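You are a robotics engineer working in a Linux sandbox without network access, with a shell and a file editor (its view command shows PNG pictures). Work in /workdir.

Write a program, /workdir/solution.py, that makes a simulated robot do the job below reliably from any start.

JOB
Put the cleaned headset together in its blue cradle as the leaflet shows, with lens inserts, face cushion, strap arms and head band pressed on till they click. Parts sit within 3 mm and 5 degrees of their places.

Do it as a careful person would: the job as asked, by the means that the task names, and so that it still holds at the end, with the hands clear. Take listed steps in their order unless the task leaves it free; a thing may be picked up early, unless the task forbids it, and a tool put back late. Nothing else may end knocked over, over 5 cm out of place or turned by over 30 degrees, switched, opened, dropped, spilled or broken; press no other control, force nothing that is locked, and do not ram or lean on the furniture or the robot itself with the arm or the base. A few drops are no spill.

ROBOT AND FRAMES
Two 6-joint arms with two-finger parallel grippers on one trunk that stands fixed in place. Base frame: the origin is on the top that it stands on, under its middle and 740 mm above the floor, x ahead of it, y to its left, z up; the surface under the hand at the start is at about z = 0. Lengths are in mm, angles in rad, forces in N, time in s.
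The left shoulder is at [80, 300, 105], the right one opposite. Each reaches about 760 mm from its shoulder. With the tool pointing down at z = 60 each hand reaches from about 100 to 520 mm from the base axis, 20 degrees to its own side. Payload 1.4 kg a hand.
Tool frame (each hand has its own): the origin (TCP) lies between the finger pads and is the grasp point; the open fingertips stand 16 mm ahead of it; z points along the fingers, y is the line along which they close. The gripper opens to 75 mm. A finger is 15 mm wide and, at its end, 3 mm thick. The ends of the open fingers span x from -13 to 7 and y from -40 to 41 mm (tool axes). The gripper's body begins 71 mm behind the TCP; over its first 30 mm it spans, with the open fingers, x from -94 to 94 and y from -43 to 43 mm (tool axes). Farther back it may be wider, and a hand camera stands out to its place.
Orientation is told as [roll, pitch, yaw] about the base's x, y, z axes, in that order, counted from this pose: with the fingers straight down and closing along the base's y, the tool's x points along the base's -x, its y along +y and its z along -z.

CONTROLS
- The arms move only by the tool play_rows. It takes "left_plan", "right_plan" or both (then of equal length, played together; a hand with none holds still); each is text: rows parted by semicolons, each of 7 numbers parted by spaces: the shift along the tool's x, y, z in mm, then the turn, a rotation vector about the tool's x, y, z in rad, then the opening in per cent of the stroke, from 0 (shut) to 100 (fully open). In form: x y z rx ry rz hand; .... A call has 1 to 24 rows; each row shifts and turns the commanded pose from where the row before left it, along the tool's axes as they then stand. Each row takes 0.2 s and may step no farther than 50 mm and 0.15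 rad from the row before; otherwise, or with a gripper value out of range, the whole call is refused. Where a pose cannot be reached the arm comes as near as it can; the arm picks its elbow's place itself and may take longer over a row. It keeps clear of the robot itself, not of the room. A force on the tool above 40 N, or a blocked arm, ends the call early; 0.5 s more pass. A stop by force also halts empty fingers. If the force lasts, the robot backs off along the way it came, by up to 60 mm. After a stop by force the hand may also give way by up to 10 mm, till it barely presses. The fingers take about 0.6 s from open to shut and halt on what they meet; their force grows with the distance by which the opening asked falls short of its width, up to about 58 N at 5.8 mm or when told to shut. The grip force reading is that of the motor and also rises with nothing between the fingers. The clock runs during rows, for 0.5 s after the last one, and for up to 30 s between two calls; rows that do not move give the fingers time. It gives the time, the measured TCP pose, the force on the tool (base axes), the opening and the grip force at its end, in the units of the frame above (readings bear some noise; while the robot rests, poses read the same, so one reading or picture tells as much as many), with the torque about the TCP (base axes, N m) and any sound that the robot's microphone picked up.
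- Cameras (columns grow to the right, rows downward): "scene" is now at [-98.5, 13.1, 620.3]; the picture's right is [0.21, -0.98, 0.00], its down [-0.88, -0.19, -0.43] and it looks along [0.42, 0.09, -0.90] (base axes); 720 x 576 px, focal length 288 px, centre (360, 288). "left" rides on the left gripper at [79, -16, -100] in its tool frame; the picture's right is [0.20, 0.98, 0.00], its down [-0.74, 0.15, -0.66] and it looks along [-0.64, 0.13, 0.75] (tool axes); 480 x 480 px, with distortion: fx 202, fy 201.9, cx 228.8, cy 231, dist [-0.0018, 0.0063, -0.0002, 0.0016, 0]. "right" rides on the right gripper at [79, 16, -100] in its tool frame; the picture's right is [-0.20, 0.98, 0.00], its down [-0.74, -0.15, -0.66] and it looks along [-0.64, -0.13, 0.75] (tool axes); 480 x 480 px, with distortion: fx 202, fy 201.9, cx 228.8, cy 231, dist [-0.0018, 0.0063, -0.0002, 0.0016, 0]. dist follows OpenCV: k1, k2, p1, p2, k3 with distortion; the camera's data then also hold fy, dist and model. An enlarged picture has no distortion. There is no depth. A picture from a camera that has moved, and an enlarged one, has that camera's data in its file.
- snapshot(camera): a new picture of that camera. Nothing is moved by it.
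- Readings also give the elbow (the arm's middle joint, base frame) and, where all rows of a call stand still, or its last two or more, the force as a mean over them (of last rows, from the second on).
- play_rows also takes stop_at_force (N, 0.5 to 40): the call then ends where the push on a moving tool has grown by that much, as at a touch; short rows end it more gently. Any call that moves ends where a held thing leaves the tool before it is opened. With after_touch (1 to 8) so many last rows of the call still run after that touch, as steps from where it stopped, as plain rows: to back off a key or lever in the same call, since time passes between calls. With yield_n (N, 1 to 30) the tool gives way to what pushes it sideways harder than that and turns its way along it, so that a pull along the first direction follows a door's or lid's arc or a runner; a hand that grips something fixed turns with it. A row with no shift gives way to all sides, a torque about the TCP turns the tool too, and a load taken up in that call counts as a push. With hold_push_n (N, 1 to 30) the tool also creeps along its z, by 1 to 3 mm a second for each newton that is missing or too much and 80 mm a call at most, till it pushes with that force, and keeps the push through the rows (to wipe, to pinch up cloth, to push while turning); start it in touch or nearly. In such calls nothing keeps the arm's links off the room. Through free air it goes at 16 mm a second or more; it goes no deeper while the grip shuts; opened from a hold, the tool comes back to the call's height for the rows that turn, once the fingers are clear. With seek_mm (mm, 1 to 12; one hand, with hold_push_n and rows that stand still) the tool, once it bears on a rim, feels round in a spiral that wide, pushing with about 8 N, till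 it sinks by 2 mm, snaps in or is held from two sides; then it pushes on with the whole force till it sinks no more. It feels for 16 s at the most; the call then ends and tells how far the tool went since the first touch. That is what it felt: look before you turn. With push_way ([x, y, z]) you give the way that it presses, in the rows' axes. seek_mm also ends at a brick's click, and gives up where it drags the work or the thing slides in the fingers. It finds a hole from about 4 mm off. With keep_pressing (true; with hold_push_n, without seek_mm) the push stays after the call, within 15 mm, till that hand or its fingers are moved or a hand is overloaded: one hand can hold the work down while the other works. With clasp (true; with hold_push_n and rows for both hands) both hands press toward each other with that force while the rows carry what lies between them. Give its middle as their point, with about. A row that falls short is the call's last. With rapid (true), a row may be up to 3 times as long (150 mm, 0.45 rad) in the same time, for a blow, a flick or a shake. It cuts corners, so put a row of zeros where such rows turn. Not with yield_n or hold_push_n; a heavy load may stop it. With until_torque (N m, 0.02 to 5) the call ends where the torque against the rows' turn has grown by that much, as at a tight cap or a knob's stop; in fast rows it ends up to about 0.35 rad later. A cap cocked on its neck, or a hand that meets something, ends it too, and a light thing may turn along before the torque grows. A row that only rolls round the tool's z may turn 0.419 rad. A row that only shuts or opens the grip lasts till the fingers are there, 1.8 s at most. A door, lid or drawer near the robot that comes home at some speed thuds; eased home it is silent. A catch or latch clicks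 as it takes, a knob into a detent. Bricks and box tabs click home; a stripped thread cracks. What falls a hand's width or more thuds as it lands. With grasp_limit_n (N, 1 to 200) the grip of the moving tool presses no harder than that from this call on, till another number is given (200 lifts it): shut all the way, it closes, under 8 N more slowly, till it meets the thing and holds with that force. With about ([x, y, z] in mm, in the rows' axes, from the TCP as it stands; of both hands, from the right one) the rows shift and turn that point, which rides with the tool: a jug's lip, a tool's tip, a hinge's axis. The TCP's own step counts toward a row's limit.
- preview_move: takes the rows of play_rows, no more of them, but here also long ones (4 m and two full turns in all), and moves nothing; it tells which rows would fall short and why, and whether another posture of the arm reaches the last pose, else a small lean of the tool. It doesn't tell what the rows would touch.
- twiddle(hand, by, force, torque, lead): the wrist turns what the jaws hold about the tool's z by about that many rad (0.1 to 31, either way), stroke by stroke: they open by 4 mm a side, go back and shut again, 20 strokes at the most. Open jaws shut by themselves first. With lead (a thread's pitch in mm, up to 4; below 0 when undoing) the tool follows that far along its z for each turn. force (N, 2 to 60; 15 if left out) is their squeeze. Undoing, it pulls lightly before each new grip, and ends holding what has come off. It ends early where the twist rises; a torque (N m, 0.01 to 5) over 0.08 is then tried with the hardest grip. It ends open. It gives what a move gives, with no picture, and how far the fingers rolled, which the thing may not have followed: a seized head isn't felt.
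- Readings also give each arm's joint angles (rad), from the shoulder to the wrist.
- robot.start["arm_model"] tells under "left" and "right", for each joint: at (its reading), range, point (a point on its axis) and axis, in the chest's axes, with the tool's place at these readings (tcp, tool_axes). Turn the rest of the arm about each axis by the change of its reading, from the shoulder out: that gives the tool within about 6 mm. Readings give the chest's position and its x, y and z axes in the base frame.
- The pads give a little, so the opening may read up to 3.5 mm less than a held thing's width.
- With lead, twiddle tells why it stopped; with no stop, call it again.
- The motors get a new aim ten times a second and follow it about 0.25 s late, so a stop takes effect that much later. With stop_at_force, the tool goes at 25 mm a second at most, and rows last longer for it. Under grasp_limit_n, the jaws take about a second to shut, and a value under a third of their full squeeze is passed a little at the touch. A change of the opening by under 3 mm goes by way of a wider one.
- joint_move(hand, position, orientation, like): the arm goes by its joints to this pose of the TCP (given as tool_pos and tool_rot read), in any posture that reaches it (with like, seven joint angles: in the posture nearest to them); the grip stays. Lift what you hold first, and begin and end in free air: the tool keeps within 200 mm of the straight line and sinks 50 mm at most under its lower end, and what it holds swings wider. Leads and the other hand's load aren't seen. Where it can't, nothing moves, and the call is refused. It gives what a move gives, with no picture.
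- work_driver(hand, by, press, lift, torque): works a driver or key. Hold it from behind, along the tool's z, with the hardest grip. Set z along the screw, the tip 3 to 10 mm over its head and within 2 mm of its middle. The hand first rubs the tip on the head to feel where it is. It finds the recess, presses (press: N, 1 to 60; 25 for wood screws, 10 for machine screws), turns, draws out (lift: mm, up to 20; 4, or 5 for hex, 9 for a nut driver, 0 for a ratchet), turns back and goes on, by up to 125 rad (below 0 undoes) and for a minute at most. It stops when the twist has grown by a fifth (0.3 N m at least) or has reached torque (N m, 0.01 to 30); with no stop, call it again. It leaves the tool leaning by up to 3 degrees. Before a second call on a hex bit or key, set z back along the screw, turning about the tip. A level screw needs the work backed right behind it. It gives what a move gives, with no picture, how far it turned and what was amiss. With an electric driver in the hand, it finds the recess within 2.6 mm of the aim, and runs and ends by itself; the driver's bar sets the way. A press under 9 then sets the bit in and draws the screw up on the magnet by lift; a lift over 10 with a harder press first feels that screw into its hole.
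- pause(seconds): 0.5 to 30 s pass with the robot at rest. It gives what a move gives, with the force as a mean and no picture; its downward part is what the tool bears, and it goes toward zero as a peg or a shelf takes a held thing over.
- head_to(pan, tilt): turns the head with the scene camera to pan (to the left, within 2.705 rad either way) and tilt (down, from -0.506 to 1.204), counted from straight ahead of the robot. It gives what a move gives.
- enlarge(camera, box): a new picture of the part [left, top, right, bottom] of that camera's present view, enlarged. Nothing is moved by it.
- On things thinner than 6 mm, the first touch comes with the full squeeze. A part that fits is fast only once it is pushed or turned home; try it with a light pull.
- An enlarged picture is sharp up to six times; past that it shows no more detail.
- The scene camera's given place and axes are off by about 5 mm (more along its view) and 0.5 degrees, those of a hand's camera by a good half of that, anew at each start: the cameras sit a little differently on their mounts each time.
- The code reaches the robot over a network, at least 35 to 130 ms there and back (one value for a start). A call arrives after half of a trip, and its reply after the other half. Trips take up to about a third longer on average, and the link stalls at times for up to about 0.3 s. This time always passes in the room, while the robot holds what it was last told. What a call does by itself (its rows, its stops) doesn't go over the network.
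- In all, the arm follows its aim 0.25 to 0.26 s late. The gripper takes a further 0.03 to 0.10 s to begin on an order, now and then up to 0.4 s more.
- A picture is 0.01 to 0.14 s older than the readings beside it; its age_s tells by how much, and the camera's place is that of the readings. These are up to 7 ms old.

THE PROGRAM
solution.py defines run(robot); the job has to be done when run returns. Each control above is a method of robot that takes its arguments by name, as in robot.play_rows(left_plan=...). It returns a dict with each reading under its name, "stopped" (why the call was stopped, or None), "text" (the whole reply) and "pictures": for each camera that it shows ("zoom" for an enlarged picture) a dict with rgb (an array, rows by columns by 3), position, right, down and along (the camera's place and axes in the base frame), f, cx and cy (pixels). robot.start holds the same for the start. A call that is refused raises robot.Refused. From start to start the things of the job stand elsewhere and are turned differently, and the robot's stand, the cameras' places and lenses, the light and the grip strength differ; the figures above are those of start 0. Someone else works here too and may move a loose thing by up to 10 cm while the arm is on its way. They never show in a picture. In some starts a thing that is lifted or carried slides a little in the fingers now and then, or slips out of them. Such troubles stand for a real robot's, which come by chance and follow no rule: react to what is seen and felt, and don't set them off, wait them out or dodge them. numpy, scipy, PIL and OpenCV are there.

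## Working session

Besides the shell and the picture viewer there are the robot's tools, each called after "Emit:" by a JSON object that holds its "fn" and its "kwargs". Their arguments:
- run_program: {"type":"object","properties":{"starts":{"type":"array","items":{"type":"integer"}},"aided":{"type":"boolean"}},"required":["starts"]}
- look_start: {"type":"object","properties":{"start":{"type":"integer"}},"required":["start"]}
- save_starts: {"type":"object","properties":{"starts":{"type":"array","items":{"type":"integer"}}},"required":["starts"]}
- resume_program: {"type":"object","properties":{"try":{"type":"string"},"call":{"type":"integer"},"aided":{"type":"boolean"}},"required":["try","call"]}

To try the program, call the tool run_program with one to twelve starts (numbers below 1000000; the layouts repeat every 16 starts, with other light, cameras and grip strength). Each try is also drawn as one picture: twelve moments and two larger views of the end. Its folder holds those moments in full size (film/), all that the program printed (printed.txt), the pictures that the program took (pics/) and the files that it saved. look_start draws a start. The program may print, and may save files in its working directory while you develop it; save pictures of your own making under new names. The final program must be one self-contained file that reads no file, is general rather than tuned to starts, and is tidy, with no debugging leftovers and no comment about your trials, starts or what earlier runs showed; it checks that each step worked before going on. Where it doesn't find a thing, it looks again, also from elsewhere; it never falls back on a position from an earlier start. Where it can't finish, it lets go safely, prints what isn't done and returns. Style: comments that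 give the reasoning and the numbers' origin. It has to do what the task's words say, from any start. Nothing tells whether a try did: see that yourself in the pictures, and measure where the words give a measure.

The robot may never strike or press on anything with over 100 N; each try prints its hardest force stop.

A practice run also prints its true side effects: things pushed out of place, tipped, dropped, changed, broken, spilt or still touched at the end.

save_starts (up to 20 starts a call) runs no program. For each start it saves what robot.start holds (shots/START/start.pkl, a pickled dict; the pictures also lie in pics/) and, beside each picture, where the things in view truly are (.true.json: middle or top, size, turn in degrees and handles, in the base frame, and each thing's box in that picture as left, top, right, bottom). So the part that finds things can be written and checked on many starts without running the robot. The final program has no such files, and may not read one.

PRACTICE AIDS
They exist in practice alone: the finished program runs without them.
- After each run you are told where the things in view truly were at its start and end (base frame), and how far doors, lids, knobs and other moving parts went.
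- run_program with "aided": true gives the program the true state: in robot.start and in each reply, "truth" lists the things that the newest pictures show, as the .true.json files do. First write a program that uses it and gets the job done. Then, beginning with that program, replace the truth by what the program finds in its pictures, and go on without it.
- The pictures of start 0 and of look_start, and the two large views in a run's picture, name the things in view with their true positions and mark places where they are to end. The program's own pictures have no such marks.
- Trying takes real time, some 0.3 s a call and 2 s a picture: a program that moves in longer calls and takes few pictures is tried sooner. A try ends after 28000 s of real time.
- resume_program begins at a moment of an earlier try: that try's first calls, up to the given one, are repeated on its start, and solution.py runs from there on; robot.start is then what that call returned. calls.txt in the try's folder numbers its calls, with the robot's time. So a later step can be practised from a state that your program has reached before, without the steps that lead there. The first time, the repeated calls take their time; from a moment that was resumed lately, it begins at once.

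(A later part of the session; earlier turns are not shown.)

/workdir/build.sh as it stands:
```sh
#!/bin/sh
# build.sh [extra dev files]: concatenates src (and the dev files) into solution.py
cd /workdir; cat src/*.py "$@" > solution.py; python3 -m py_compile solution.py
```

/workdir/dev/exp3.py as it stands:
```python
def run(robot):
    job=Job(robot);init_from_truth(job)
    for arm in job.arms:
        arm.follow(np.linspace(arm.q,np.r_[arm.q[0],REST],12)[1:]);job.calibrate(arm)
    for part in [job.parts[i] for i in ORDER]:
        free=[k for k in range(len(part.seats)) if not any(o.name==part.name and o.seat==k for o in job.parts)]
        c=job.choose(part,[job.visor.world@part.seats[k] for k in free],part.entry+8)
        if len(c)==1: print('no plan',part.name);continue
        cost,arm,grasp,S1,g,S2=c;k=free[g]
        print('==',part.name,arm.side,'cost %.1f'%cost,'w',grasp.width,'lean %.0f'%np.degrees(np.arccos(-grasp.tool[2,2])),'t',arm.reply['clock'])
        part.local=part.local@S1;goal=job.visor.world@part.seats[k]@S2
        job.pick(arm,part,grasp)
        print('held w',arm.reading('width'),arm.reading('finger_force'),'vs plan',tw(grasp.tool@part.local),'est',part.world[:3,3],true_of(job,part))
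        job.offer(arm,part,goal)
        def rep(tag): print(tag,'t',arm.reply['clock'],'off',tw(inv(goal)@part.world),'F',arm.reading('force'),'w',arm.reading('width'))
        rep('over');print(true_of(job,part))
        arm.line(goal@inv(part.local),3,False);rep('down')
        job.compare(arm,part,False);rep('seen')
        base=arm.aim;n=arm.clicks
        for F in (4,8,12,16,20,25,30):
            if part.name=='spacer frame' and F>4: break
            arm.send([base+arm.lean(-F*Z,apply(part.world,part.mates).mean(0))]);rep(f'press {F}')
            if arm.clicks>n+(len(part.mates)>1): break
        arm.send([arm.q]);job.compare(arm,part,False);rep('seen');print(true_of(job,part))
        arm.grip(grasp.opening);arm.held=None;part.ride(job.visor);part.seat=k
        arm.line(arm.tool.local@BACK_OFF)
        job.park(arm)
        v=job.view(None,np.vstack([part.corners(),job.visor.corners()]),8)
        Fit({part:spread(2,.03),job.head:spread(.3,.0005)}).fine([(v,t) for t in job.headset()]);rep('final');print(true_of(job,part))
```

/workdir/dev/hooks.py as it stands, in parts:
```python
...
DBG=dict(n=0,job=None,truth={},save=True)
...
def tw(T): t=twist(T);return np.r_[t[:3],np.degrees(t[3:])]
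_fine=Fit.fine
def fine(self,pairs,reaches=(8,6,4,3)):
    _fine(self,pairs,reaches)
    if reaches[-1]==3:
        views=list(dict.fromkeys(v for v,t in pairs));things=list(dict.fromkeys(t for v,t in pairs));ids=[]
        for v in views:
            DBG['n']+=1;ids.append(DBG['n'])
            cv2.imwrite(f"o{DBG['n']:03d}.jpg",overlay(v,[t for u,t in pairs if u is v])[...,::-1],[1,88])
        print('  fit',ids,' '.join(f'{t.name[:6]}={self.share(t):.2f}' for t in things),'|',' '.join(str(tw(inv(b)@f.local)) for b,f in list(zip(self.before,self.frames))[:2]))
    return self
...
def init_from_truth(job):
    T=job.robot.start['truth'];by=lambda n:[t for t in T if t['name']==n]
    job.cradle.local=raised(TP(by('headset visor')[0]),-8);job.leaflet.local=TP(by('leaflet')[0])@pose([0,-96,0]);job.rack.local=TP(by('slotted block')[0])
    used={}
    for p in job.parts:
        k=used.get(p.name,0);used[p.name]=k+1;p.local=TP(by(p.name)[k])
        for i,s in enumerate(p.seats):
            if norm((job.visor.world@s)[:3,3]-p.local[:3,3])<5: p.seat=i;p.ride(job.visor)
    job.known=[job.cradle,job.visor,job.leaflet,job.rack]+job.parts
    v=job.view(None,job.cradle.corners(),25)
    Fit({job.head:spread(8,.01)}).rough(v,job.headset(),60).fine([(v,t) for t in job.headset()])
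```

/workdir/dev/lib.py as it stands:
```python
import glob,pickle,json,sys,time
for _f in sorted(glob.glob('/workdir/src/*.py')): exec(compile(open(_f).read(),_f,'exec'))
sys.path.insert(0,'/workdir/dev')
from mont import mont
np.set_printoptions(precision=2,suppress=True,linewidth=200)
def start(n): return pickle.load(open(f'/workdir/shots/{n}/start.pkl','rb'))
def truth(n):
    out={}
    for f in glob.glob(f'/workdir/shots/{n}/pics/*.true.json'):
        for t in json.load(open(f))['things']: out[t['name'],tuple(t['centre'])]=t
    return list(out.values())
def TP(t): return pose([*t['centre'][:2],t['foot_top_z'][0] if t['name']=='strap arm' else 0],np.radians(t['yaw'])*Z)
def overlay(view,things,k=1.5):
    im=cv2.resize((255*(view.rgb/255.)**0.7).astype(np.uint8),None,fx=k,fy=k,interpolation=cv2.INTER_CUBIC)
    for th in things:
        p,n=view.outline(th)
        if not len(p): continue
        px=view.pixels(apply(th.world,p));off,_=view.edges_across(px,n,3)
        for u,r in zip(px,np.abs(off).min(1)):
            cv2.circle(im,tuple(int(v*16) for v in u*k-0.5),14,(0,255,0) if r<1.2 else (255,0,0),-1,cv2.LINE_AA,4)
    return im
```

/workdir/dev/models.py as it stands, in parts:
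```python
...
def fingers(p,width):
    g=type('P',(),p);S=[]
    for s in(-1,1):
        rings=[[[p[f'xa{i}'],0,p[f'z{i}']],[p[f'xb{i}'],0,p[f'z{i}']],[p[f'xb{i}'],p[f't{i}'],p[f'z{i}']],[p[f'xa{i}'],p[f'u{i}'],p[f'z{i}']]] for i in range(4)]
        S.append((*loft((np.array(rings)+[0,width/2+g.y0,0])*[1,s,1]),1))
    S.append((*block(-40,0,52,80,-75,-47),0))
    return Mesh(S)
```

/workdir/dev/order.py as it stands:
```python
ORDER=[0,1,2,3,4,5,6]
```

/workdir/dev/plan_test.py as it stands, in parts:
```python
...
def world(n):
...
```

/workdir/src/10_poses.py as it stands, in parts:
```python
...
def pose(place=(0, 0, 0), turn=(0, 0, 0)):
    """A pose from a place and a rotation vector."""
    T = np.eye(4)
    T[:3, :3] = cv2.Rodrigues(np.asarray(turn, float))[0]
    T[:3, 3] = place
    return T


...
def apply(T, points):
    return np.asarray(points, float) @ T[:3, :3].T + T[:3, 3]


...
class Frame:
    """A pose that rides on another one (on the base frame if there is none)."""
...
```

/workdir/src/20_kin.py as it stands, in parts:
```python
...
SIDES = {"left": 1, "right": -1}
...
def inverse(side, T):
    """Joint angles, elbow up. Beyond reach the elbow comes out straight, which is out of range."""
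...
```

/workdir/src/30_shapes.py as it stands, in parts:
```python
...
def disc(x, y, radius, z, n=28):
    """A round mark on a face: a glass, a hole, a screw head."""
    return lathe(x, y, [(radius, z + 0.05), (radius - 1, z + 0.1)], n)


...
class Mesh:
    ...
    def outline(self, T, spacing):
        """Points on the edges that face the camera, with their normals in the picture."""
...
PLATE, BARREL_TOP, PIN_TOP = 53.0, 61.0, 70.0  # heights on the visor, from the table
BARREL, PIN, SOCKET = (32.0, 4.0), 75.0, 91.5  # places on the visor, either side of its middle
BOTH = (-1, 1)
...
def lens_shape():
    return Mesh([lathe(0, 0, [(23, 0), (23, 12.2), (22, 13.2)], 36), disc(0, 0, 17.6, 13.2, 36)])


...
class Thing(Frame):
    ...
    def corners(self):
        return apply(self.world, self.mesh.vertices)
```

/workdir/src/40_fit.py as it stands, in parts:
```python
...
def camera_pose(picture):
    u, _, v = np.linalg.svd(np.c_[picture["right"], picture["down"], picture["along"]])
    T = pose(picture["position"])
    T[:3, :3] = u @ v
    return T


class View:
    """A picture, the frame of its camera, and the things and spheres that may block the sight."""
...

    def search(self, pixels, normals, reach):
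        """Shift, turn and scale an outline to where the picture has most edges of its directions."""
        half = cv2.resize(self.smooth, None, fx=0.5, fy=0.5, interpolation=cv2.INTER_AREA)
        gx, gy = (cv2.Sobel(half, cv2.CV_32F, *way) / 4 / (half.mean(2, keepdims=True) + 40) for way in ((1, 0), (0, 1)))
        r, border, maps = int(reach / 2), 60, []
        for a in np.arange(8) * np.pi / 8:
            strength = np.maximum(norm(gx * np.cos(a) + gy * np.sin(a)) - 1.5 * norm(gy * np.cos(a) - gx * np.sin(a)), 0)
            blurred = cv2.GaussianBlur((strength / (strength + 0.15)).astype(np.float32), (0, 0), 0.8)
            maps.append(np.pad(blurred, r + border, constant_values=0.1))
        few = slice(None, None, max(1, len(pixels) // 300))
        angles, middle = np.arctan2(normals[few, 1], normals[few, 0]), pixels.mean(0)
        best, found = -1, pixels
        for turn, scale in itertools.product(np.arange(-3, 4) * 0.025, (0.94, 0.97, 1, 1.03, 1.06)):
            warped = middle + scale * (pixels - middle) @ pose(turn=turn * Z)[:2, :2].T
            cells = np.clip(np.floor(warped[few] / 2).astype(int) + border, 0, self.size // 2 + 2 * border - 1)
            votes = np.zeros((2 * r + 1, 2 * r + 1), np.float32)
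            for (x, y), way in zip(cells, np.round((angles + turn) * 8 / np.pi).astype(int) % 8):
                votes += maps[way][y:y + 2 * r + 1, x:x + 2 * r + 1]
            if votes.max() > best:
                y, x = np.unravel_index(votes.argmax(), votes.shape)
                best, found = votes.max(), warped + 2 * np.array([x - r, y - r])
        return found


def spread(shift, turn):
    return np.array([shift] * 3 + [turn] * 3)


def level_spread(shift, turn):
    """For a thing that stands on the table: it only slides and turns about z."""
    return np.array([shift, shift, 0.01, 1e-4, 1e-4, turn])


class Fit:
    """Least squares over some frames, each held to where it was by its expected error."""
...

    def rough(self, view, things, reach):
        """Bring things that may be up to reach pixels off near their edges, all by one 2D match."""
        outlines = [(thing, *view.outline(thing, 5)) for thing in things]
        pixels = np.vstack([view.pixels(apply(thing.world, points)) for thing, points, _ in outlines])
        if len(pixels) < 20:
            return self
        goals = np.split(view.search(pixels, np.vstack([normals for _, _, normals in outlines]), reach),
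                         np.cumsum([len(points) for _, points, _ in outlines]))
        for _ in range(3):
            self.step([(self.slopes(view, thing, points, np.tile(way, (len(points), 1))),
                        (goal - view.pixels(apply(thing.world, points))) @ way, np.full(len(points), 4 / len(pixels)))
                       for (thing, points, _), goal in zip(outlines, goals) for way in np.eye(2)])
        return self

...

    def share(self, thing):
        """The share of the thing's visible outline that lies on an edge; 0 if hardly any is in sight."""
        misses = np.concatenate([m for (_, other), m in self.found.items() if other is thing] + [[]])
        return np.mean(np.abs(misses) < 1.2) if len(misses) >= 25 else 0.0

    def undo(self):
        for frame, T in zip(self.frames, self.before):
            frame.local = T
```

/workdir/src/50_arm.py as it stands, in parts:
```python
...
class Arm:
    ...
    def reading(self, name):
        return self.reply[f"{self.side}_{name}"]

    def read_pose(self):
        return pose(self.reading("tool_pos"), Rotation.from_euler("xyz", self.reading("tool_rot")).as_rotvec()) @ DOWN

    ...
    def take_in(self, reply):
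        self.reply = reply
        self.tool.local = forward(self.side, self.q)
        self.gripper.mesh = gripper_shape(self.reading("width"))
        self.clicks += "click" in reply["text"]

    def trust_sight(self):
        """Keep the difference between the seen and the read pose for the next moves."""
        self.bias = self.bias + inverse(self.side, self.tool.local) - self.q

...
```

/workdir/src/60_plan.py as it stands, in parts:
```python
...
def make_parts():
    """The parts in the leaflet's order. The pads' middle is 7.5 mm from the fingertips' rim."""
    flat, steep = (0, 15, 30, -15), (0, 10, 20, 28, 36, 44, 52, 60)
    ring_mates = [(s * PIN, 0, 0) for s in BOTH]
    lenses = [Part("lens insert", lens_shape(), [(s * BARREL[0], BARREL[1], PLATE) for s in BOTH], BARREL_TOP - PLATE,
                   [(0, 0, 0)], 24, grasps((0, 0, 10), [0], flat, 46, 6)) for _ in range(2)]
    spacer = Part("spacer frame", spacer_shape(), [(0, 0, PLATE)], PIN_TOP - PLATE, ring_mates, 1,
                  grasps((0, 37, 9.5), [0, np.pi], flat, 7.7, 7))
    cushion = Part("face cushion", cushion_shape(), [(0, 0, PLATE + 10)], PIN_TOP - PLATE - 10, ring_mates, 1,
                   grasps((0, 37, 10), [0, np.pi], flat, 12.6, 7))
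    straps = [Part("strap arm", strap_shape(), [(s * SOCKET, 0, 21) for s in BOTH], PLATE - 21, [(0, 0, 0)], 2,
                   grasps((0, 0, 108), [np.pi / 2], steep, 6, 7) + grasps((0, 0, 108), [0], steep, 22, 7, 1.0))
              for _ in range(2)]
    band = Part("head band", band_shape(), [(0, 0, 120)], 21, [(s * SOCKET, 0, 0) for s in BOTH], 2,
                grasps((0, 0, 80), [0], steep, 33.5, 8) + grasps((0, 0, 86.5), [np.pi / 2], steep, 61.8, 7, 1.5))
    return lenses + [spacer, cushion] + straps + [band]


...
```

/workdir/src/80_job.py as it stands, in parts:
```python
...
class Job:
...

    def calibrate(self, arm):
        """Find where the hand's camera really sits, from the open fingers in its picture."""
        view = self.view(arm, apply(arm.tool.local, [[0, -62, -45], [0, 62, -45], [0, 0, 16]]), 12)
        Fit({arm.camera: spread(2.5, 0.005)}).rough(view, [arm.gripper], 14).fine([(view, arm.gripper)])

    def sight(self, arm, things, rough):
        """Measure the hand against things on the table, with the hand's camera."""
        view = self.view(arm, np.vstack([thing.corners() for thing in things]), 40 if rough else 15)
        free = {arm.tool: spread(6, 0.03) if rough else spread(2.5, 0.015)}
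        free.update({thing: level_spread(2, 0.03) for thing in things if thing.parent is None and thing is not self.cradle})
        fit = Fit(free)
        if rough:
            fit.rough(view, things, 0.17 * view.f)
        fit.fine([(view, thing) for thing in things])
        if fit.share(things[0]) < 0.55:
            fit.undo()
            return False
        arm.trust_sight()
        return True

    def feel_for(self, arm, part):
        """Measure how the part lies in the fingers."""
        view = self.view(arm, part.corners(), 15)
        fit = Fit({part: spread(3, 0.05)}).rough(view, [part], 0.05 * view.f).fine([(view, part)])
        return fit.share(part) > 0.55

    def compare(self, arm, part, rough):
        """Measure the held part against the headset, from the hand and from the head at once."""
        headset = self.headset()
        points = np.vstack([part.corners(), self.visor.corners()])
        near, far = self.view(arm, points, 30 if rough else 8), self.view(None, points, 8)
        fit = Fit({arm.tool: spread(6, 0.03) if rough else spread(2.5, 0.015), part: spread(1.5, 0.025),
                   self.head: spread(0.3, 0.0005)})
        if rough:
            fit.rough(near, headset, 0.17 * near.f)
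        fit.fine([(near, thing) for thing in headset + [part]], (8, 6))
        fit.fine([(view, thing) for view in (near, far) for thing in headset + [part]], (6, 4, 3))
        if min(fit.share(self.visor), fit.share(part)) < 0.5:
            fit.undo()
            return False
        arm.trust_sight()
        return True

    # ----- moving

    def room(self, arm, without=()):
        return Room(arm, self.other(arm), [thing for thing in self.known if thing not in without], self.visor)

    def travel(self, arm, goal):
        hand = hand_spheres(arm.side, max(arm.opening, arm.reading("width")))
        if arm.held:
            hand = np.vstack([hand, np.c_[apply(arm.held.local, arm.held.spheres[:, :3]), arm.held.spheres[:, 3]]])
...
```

View /workdir/pics/v.png

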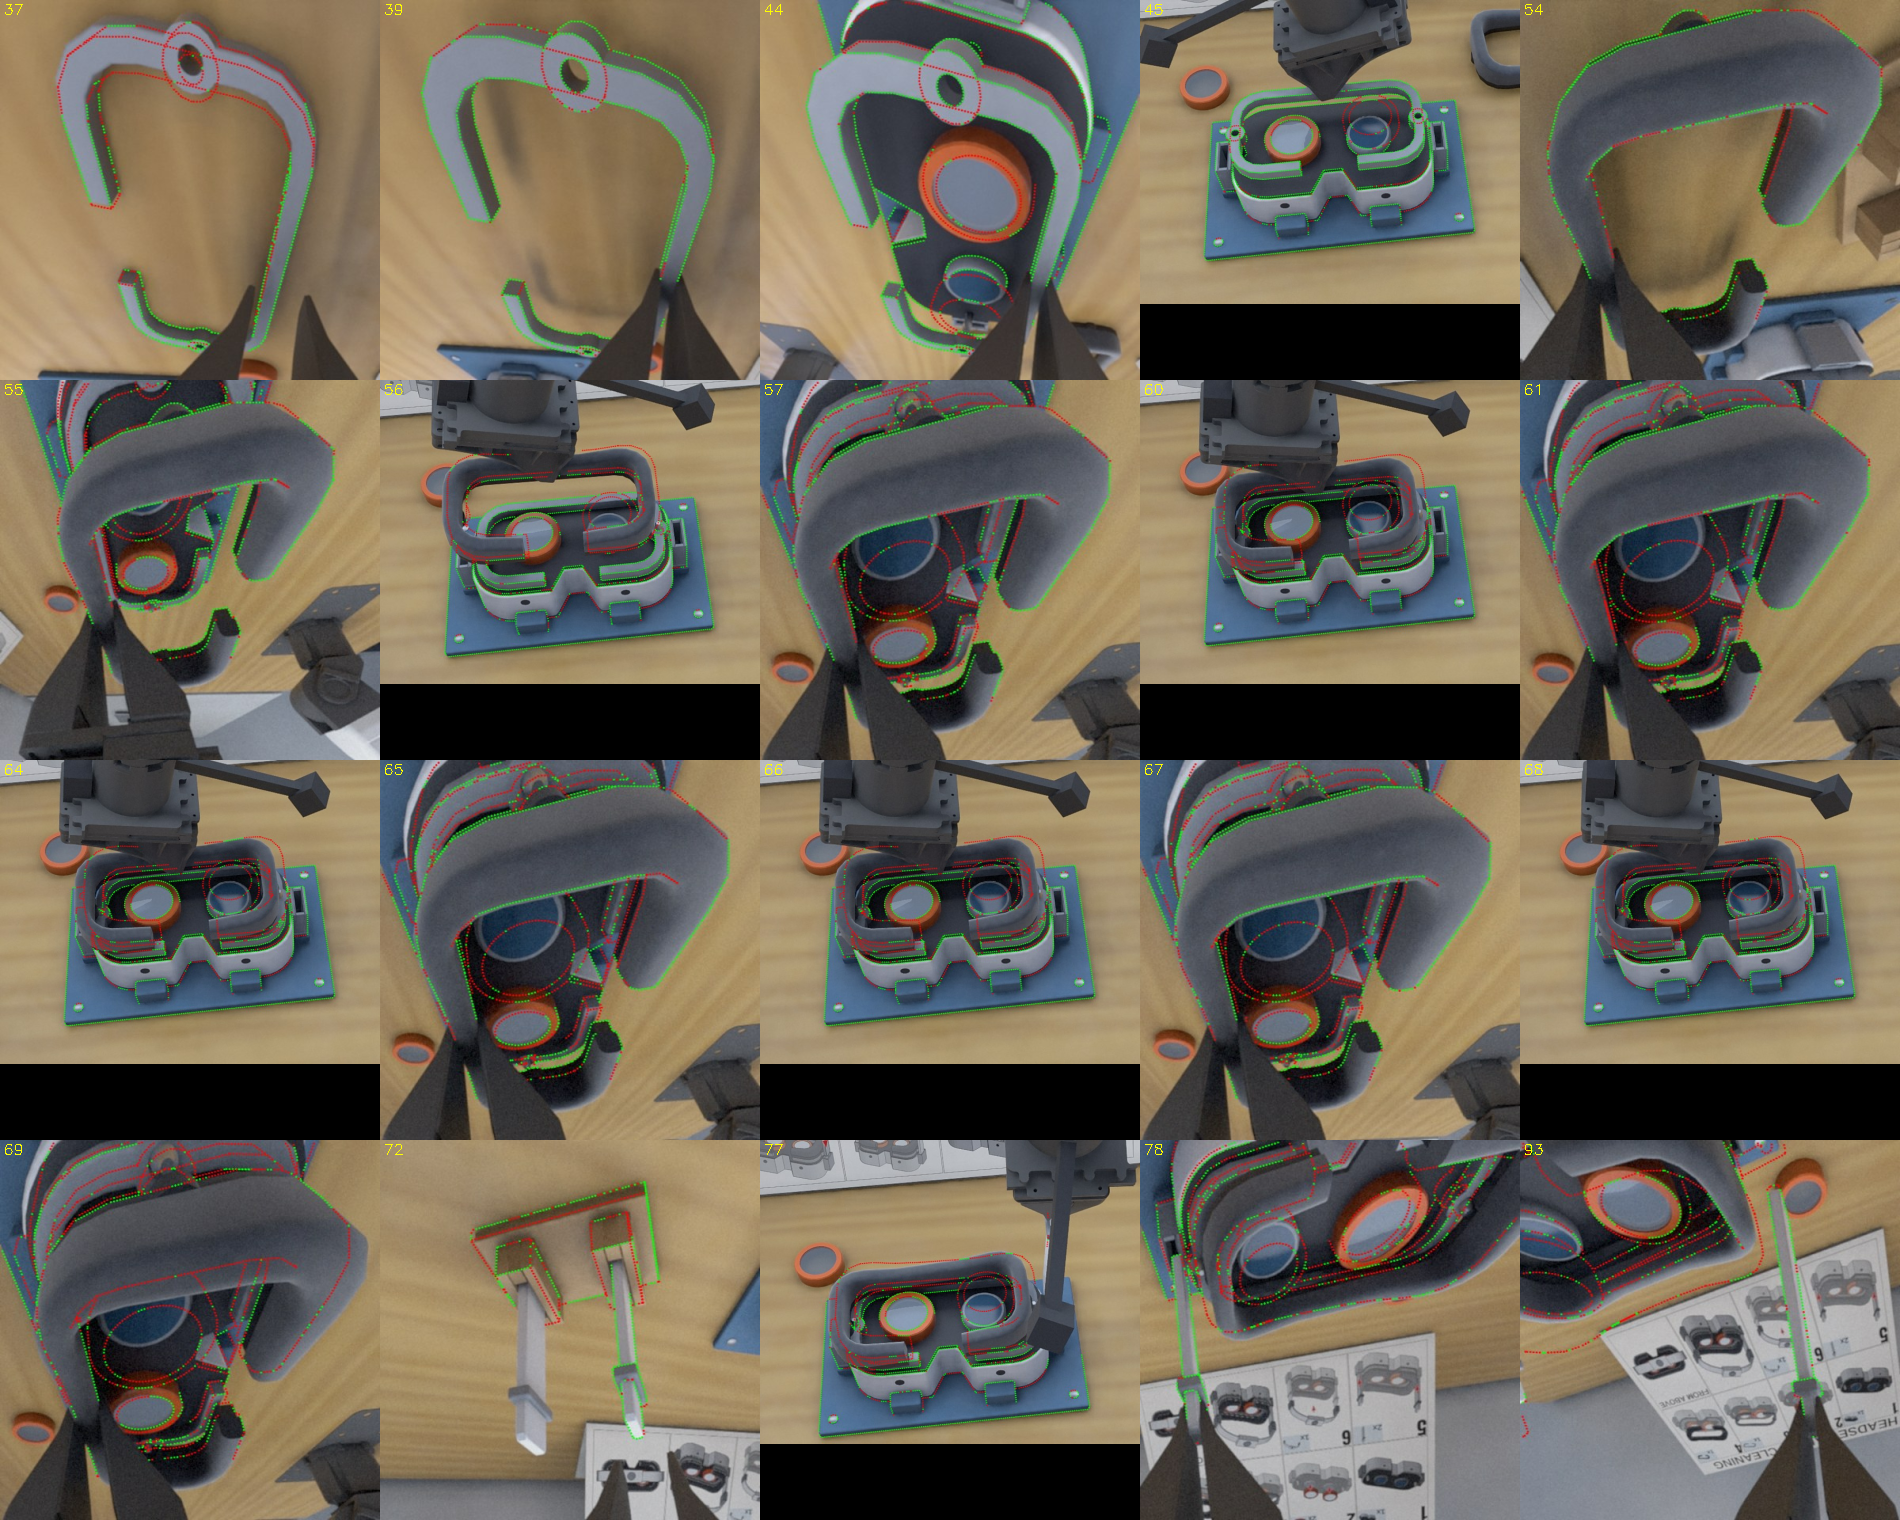

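```bash
cd /workdir
python3 - <<'E'
s=open('src/40_fit.py').read()
a=s.index('    def search(self, pixels');b=s.index('def spread(')
s=s[:a]+'''    def edge_distances(self, covered):
        """For each of 8 directions, how far each pixel is from an edge; none count on the covered things."""
        gx, gy = (cv2.Sobel(self.smooth, cv2.CV_32F, *way) / 4 for way in ((1, 0), (0, 1)))
        xx, yy, xy = (gx * gx).sum(2), (gy * gy).sum(2), (gx * gy).sum(2)
        angle = np.arctan2(2 * xy, xx - yy) / 2
        contrast = 1000 * np.sqrt(xx + yy) / (self.smooth.mean(2) + 40)
        edges = cv2.Canny((contrast * np.cos(angle)).astype(np.int16), (contrast * np.sin(angle)).astype(np.int16),
                          55, 90, L2gradient=True) > 0
        edges &= cv2.dilate(self.mask(covered), np.ones((7, 7), np.uint8)) == 0
        return np.array([cv2.distanceTransform((~(edges & (np.cos(2 * (angle - a)) > 0.75))).astype(np.uint8), cv2.DIST_L2, 3)
                         for a in np.arange(8) * np.pi / 8])

    def mask(self, things):
        mask = np.zeros(self.rgb.shape[:2], np.uint8)
        for thing in things:
            for triangle in np.clip(self.pixels(thing.corners()), -9999, 9999).astype(np.int32)[thing.mesh.faces]:
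                cv2.fillConvexPoly(mask, triangle, 1)
        return mask


'''+s[b:]
a=s.index('    def rough(self');b=s.index('    def fine(self')
s=s[:a]+'''    def rough(self, pairs, covered=()):
        """Search the whole range of expected errors for the poses at which most outline points lie near an edge.

        Thousands of guesses are scored with a wide tolerance; the best 150 then each climb on their own
        as it narrows, so that a near miss on the wrong edges cannot crowd out the right fit.
        """
        rng, sigma, sights = np.random.default_rng(0), self.stiffness ** -0.5, []
        for view in dict.fromkeys(view for view, _ in pairs):
            outlines = [(thing, *view.outline(thing)) for seen_in, thing in pairs if seen_in is view]
            pixels = np.vstack([view.pixels(apply(thing.world, points)) for thing, points, _ in outlines])
            if len(pixels) < 20:
                continue
            few = np.unique(np.linspace(0, len(pixels) - 1, 200).astype(int))
            normals = np.vstack([normals for _, _, normals in outlines])[few]
            slopes = [np.vstack([self.slopes(view, thing, points, np.tile(way, (len(points), 1)))
                                 for thing, points, _ in outlines])[few] * sigma for way in np.eye(2)]
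            ways = np.round(np.arctan2(normals[:, 1], normals[:, 0]) * 8 / np.pi).astype(int) % 8
            distances = view.edge_distances([t for t in covered if t in view.things and (view, t) not in pairs])
            sights.append((pixels[few].T.astype(np.float32), np.float32(slopes), ways, distances))
        if not sights:
            return self
        stacked = np.vstack([np.vstack(slopes) for _, slopes, _, _ in sights])
        gains, directions = np.linalg.eigh(stacked.T @ stacked * 2 / len(stacked))  # pixels squared, by direction
        guesses = 1.3 * rng.standard_normal((6000, 1, len(sigma)))
        guesses[0] = 0
        for tolerance in (8, 8, 6, 4, 4, 3, 2, 2):
            scores = -0.5 * (guesses ** 2).sum(-1)
            for pixels, slopes, ways, distances in sights:
                near = 1 / (1 + (distances / tolerance) ** 2)
                near -= 0.7 * np.array([cv2.blur(m, (8 * tolerance,) * 2) for m in near])  # clutter earns nothing
                near[:, [0, -1]] = near[:, :, [0, -1]] = 0
                x, y = (np.clip(at + guesses.astype(np.float32) @ slope.T, 0, end - 1).astype(np.int32)
                        for at, slope, end in zip(pixels, slopes, near.shape[:0:-1]))
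                scores += 0.25 * near[ways, y, x].sum(-1)
            best = guesses[np.arange(len(guesses)), scores.argmax(1)][np.argsort(-scores.max(1))[:150]]
            steps = rng.standard_normal((len(best), 30, len(sigma))) * np.minimum(0.6 * tolerance / np.sqrt(np.abs(gains) + 1), 0.4)
            steps[:, 0] = 0
            guesses = best[:, None] + steps @ directions.T
        for frame, change in zip(self.frames, (best[0] * sigma).reshape(-1, 6)):
            frame.local = frame.local @ pose(change[:3], change[3:])
        return self

'''+s[b:]
a=s.index('    def share(self');b=s.index('    def undo')
s=s[:a]+'''    def share(self, things, view=None):
        """The share of the things' visible outline that lies on an edge; nan if hardly any of it is in sight."""
        misses = np.concatenate([m for (v, thing), m in self.found.items() if thing in things and view in (v, None)] + [[]])
        return np.mean(np.abs(misses) < 1.5) if len(misses) >= 25 else np.nan

'''+s[b:]
open('src/40_fit.py','w').write(s)

s=open('src/80_job.py').read()
a=s.index('    def calibrate(');b=s.index('    # ----- moving')
s=s[:a]+'''    def calibrate(self, arm):
        """Find where the hand's camera really sits, from the open fingers in its picture."""
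        pairs = [(self.view(arm, apply(arm.tool.local, [[0, -62, -45], [0, 62, -45], [0, 0, 16]]), 12), arm.gripper)]
        Fit({arm.camera: spread(2.5, 0.005)}).rough(pairs).fine(pairs)

    def sight(self, arm, things, rough):
        """Measure the hand against things on the table, with the hand's camera."""
        view = self.view(arm, np.vstack([thing.corners() for thing in things]), 45 if rough else 25)
        free = {arm.tool: spread(5, 0.02) if rough else spread(2, 0.008)}
        free.update({thing: level_spread(1.5, 0.02) for thing in things if thing.parent is None and thing is not self.cradle})
        pairs = [(view, thing) for thing in things]
        fit = Fit(free).rough(pairs, [arm.gripper]).fine(pairs)
        if not fit.share(things[:1]) > 0.55:
            fit.undo()
            return False
        arm.trust_sight()
        return True

    def feel_for(self, arm, part, view=None):
        """Measure how the part lies in the fingers."""
        pairs = [(view or self.view(arm, part.corners(), 20), part)]
        fit = Fit({part: spread(2, 0.035)}).rough(pairs, [arm.gripper]).fine(pairs)
        return fit.share([part]) > 0.55

    def compare(self, arm, part, rough):
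        """Measure the held part against the headset, from the hand and from the head at once."""
        headset = self.headset()
        points = np.vstack([part.corners(), self.cradle.corners()])
        near, far = self.view(arm, points, 30), self.view(None, points, 10)
        slack = spread(5, 0.02) if rough else spread(2, 0.008)
        fit = Fit({arm.tool: slack, part: spread(1, 0.02), self.head: spread(0.3, 0.0005)})
        Fit({arm.tool: slack}).rough([(near, thing) for thing in headset] + [(far, part)], [arm.gripper, part])
        fit.fine([(view, thing) for view in (near, far) for thing in headset + [part]])
        if fit.share(headset, near) < 0.5 or fit.share([part], far) < 0.5 or not fit.share([part], near) > 0.5:
            fit.undo()
            return False
        arm.trust_sight()
        return True

'''+s[b:]
open('src/80_job.py','w').write(s)

s=open('src/60_plan.py').read()
s=s.replace("(s * SOCKET, 0, 21) for s in BOTH], PLATE - 21","(s * SOCKET, 0, 23) for s in BOTH], PLATE - 23").replace("[(0, 0, 120)], 21","[(0, 0, 122)], 21")
open('src/60_plan.py','w').write(s)
s=open('src/50_arm.py').read()
s=s.replace('''self.clicks += "click" in reply["text"]''','''self.clicks += str(reply.get("heard")).count("snap")''')
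open('src/50_arm.py','w').write(s)
s=open('src/30_shapes.py').read()
s=s.replace("(22, 13.2)], 36), disc(0, 0, 17.6, 13.2, 36)])","(22, 13.2)], 36), disc(0, 0, 17.8, 13.2, 36)])")
open('src/30_shapes.py','w').write(s)

s=open('dev/hooks.py').read()
s=s.replace("""' '.join(f'{t.name[:6]}={self.share(t):.2f}' for t in things)""","""' '.join(t.name[:4]+'='+'/'.join(('%.2f'%self.share([t],v)).lstrip('0') for v in views) for t in things)""")
s=s.replace("Fit({job.head:spread(8,.01)}).rough(v,job.headset(),60).fine([(v,t) for t in job.headset()])","P=[(v,t) for t in job.headset()];Fit({job.head:spread(8,.01)}).rough(P).fine(P)")
s=s.replace("""        views=list(""","""        record(self,pairs)
        views=list(""")
s=s.replace("_fine=Fit.fine","""REC=[]
def frames_of(job):
    d=dict(head=job.head,cradle=job.cradle,visor=job.visor,leaflet=job.leaflet,rack=job.rack)
    for i,p in enumerate(job.parts): d[f'p{i}']=p
    for a in job.arms: d[a.side]=a.tool;d[a.side+'cam']=a.camera;d[a.side+'grip']=a.gripper
    return d
def record(fit,pairs):
    job=DBG['job'];F=frames_of(job);N={id(f):k for k,f in F.items()};views=list(dict.fromkeys(v for v,t in pairs))
    REC.append(dict(n=DBG['n']+1,local={k:f.local for k,f in F.items()},parent={k:N.get(id(f.parent)) for k,f in F.items()},headgiven=job.head.parent.local,
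        before={N.get(id(f)):b for f,b in zip(fit.frames,fit.before)},sigma=fit.stiffness**-.5,
        arms={a.side:dict(motors=inverse(a.side,a.read_pose()),cmd=inverse(a.side,a.command),width=a.reading('width')) for a in job.arms},
        views=[dict(png=cv2.imencode('.png',v.rgb)[1],f=v.f,cx=v.centre[0],cy=v.centre[1],cam=N[id(v.camera)],spheres=v.spheres,things=[N.get(id(t)) for t in v.things],fitted=[N.get(id(t)) for u,t in pairs if u is v],share={N.get(id(t)):fit.share([t],v) for u,t in pairs if u is v}) for v in views]))
    with open('views.pkl','ab') as f: pickle.dump(REC.pop(),f)
_init=Job.__init__
def init(self,robot): _init(self,robot);DBG['job']=self
Job.__init__=init
_fine=Fit.fine""")
open('dev/hooks.py','w').write(s)
s=open('dev/exp3.py').read()
s=s.replace("for F in (4,8,12,16,20,25,30):","for F in (4,8,12,16,20,25,30):").replace("if arm.clicks>n+(len(part.mates)>1): break","if arm.clicks>n+(len(part.mates)>1): break")
s=s.replace("""        Fit({part:spread(2,.03),job.head:spread(.3,.0005)}).fine([(v,t) for t in job.headset()]);rep('final')""","""        part.local=part.seats[k]@S2
        Fit({job.visor:level_spread(.3,.003),job.head:spread(.3,.0005)}).fine([(v,t) for t in job.headset()]);rep('final')""")
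open('dev/exp3.py','w').write(s)
E
./build.sh dev/hooks.py dev/order.py dev/exp3.py
```

```text
(no output)
```

Emit:
{"fn": "run_program", "kwargs": {"starts": [11,4], "aided": true}}

```text
start 11: the program crashed; ended at 0 s after 0 calls; force stops 0; side effects: none; picture: runs/011_start11/film.png
truly, at the start (base frame, mm): spacer frame middle [428.0, 327.0, 5.0], turned -74.0 degrees; lens insert middle [231.0, 259.0, 7.0], turned 98.0 degrees; strap arm middle [231.0, -158.0, 68.0], turned -90.0 degrees; strap arm middle [231.0, -214.0, 68.0], turned -90.0 degrees; face cushion middle [346.0, -175.0, 16.0], turned -94.0 degrees; head band middle [392.0, -333.0, 46.0], turned 165.0 degrees; slotted block middle [231.0, -186.0, 15.0], turned -90.0 degrees; headset visor middle [310.0, 50.0, 39.0], turned -90.0 degrees; leaflet middle [619.0, 50.0, 133.0], turned -90.0 degrees
truly, at the end (base frame, mm): spacer frame middle [428.0, 327.0, 5.0], turned -74.0 degrees; lens insert middle [231.0, 259.0, 7.0], turned 98.0 degrees; strap arm middle [231.0, -158.0, 68.0], turned -90.0 degrees; strap arm middle [231.0, -214.0, 68.0], turned -90.0 degrees; face cushion middle [346.0, -175.0, 16.0], turned -94.0 degrees; head band middle [392.0, -333.0, 46.0], turned 165.0 degrees; slotted block middle [231.0, -186.0, 15.0], turned -90.0 degrees; headset visor middle [310.0, 50.0, 39.0], turned -90.0 degrees; leaflet middle [619.0, 50.0, 133.0], turned -90.0 degrees
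Traceback (most recent call last):
  File "solution.py", line 1102, in run
    job=Job(robot);init_from_truth(job)
                   ~~~~~~~~~~~~~~~^^^^^
  File "solution.py", line 1094, in init_from_truth
    k=used.get(p.name,0);used[p.name]=k+1;p.local=TP(by(p.name)[k])
                                                     ~~~~~~~~~~^^^
IndexError: list index out of range

start 4: the program crashed; ended at 16 s after 8 calls; force stops 0; side effects: none; picture: runs/011_start4/film.png
truly, at the start (base frame, mm): spacer frame middle [418.0, 375.0, 5.0], turned -84.0 degrees; lens insert middle [438.0, 115.0, 7.0], turned 38.0 degrees; strap arm middle [243.0, -67.0, 68.0], turned -116.0 degrees; lens insert middle [242.0, 304.0, 7.0], turned -98.0 degrees; strap arm middle [218.0, -117.0, 68.0], turned -116.0 degrees; face cushion middle [405.0, -128.0, 16.0], turned -75.0 degrees; head band middle [396.0, -264.0, 46.0], turned -6.0 degrees; headset visor middle [310.0, 100.0, 39.0], turned -90.0 degrees; leaflet middle [607.0, 111.0, 133.0], turned -89.0 degrees; slotted block middle [231.0, -92.0, 15.0], turned -116.0 degrees
truly, at the end (base frame, mm): spacer frame middle [418.0, 375.0, 5.0], turned -84.0 degrees; lens insert middle [427.0, 184.0, 7.0], turned 38.0 degrees; strap arm middle [243.0, -67.0, 68.0], turned -116.0 degrees; lens insert middle [242.0, 304.0, 7.0], turned -98.0 degrees; strap arm middle [218.0, -117.0, 68.0], turned -116.0 degrees; face cushion middle [405.0, -128.0, 16.0], turned -75.0 degrees; head band middle [396.0, -264.0, 46.0], turned -6.0 degrees; headset visor middle [310.0, 100.0, 39.0], turned -90.0 degrees; leaflet middle [607.0, 111.0, 133.0], turned -89.0 degrees; slotted block middle [231.0, -92.0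, 15.0], turned -116.0 degrees
  fit [1] crad=.97 head=.94 | [ 1.7  1.8 -6.8 -0.3 -0.  -0.3]
  fit [2] grip=1.00 | [-1.6 -3.9 -1.1 -0.1 -0.1 -0.1]
  fit [3] grip=1.00 | [-1.3  3.4 -3.3  0.  -0.   0.2]
== lens insert left cost 1.5 w 46 lean 0 t 3.9
  fit [4] lens=.00 | [-0.  0.  0.  0. -0.  0.] [-0.  0.  0.  0. -0.  0.]
Traceback (most recent call last):
  File "solution.py", line 1112, in run
    job.pick(arm,part,grasp)
    ~~~~~~~~^^^^^^^^^^^^^^^^
  File "solution.py", line 999, in pick
    raise Setback(f"the {part.name} is not where it was")
<run_path>.Setback: the lens insert is not where it was
```

```bash
cd /workdir; cat > dev/colstat.py <<'E'
exec(open('/workdir/dev/plan_test.py').read().split("if __name__")[0])
def feats(rgb):
    l=np.log(rgb.astype(np.float32)+8);return np.stack([l[...,0]-l[...,1],l[...,2]-l[...,1],l.mean(-1)],-1)
for n in range(16):
    S=start(n);fixed,parts=world(n)
    if n==7: continue
    cam=Frame(camera_pose(S['pictures']['scene']));v=View(S['pictures']['scene'],cam,fixed+parts)
    P=[(v,t) for t in fixed[:2]+parts];Fit({cam:spread(8,.01)}).rough(P).fine(P,(4,3))
    F=feats(v.rgb);out=[]
    g=np.stack(np.meshgrid(np.arange(100,500,10),np.arange(-200,300,10),[0]),-1).reshape(-1,3);px=v.pixels(g).astype(int);w=np.median(F[px[:,1],px[:,0]],0)
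    out.append(f'wood {w}')
    for t in [fixed[0],fixed[1],parts[0],parts[2],parts[3],parts[4],parts[6]]:
        m=v.mask([t])>0
        if t.name=='cradle':m&=v.mask([fixed[1]])==0
        x=F[m]
        if t.name[:4]=='lens': x=x[x[:,0]>np.percentile(x[:,0],55)]
        out.append(f'{t.name[:3]} {np.median(x,0)-w}')
    print(n,' '.join(out))
for n in range(0,16,3):
    S=start(n)
    for s in SIDES:
        F=feats(S['pictures'][s]['rgb'][:200]).reshape(-1,3);k=(F[:,0]-F[:,1]>0.5);print(s,np.median(F[k],0),end=' ')
    print()
E
python3 dev/colstat.py
```

```text
0 wood [ 0.23 -0.41  4.76] cra [-0.52  0.7  -0.45] vis [-0.26  0.53 -0.65] len [ 0.35  0.06 -0.48] spa [-0.23  0.47  0.11] fac [-0.19  0.46 -0.76] str [-0.13  0.37  0.22] hea [-0.23  0.48  0.41]
1 wood [ 0.19 -0.45  4.7 ] cra [-0.54  0.73 -0.37] vis [-0.28  0.55 -0.59] len [0.38 0.06 0.03] spa [-0.19  0.45 -0.22] fac [-0.22  0.48 -0.5 ] str [-0.19  0.45  0.15] hea [-0.25  0.5   0.46]
2 wood [ 0.22 -0.38  4.52] cra [-0.52  0.65 -0.45] vis [-0.26  0.49 -0.61] len [ 0.31  0.13 -0.07] spa [-0.23  0.43  0.33] fac [-0.22  0.45 -0.65] str [-0.18  0.4   0.31] hea [-0.25  0.44  0.83]
3 wood [ 0.21 -0.41  4.75] cra [-0.53  0.73 -0.33] vis [-0.28  0.56 -0.59] len [0.42 0.05 0.04] spa [-0.21  0.49 -0.26] fac [-0.21  0.49 -0.79] str [-0.19  0.43  0.26] hea [-0.24  0.47  0.59]
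4 wood [ 0.22 -0.36  4.6 ] cra [-0.5   0.64 -0.39] vis [-0.26  0.48 -0.48] len [ 0.38  0.   -0.37] spa [-0.18  0.39 -0.14] fac [-0.2   0.42 -0.66] str [-0.16  0.36  0.26] hea [-0.24  0.44  0.45]
5 wood [ 0.18 -0.32  4.79] cra [-0.5   0.64 -0.44] vis [-0.25  0.46 -0.48] len [ 0.52 -0.18 -0.77] spa [-0.22  0.41  0.28] fac [-0.21  0.43 -0.59] str [-0.16  0.35  0.29] hea [-0.23  0.43  0.42]
6 wood [ 0.21 -0.38  4.67] cra [-0.53  0.72 -0.37] vis [-0.28  0.55 -0.58] len [0.4  0.04 0.  ] spa [-0.19  0.45 -0.04] fac [-0.21  0.47 -0.66] str [-0.14  0.37  0.16] hea [-0.25  0.48  0.61]
8 wood [ 0.18 -0.32  4.61] cra [-0.5   0.61 -0.44] vis [-0.26  0.44 -0.43] len [ 0.49 -0.14 -0.46] spa [-0.22  0.4   0.01] fac [-0.21  0.41 -0.73] str [-0.18  0.36  0.32] hea [-0.21  0.35  0.9 ]
9 wood [ 0.13 -0.25  4.64] cra [-0.51  0.6  -0.41] vis [-0.26  0.43 -0.47] len [0.33 0.1  0.05] spa [-0.21  0.37  0.12] fac [-0.23  0.41 -0.57] str [-0.19  0.35  0.27] hea [-0.24  0.4   0.62]
10 wood [ 0.17 -0.39  4.64] cra [-0.53  0.73 -0.37] vis [-0.28  0.56 -0.58] len [ 0.38  0.07 -0.29] spa [-0.2   0.47 -0.23] fac [-0.21  0.48 -0.6 ] str [-0.2   0.45  0.24] hea [-0.25  0.5   0.49]
11 wood [ 0.17 -0.32  4.66] cra [-0.52  0.63 -0.39] vis [-0.28  0.46 -0.48] len [ 0.33  0.09 -0.09] spa [-0.2   0.38 -0.11] fac [-0.22  0.41 -0.69] str [-0.19  0.36  0.26] hea [-0.24  0.42  0.34]
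12 wood [ 0.25 -0.42  4.64] cra [-0.51  0.69 -0.31] vis [-0.27  0.54 -0.49] len [ 0.44  0.01 -0.23] spa [-0.22  0.47 -0.24] fac [-0.22  0.44 -0.55] str [-0.2   0.43  0.28] hea [-0.25  0.42  0.91]
13 wood [ 0.19 -0.2   4.57] cra [-0.49  0.6  -0.38] vis [-0.26  0.43 -0.49] len [ 0.31  0.1  -0.12] spa [-0.22  0.36  0.3 ] fac [-0.19  0.37 -0.58] str [-0.2   0.34  0.4 ] hea [-0.24  0.38  0.66]
14 wood [ 0.18 -0.34  4.53] cra [-0.5   0.63 -0.36] vis [-0.27  0.46 -0.41] len [0.36 0.03 0.07] spa [-0.21  0.4   0.07] fac [-0.18  0.39 -0.51] str [-0.18  0.35  0.46] hea [-0.22  0.39  0.47]
15 wood [ 0.16 -0.33  4.5 ] cra [-0.54  0.66 -0.34] vis [-0.3   0.51 -0.54] len [0.38 0.05 0.01] spa [-0.21  0.41 -0.24] fac [-0.22  0.43 -0.57] str [-0.19  0.39  0.23] hea [-0.23  0.42  0.61]
left [ 0.27 -0.45  4.6 ] right [ 0.23 -0.44  4.93] 
left [ 0.15 -0.42  4.77] right [ 0.2  -0.38  4.83] 
left [ 0.18 -0.44  4.77] right [ 0.22 -0.41  4.66] 
left [ 0.21 -0.43  4.69] right [ 0.19 -0.39  4.49] 
left [ 0.26 -0.43  4.55] right [ 0.25 -0.44  4.85] 
left [ 0.19 -0.43  4.6 ] right [ 0.21 -0.39  4.5 ] 
```

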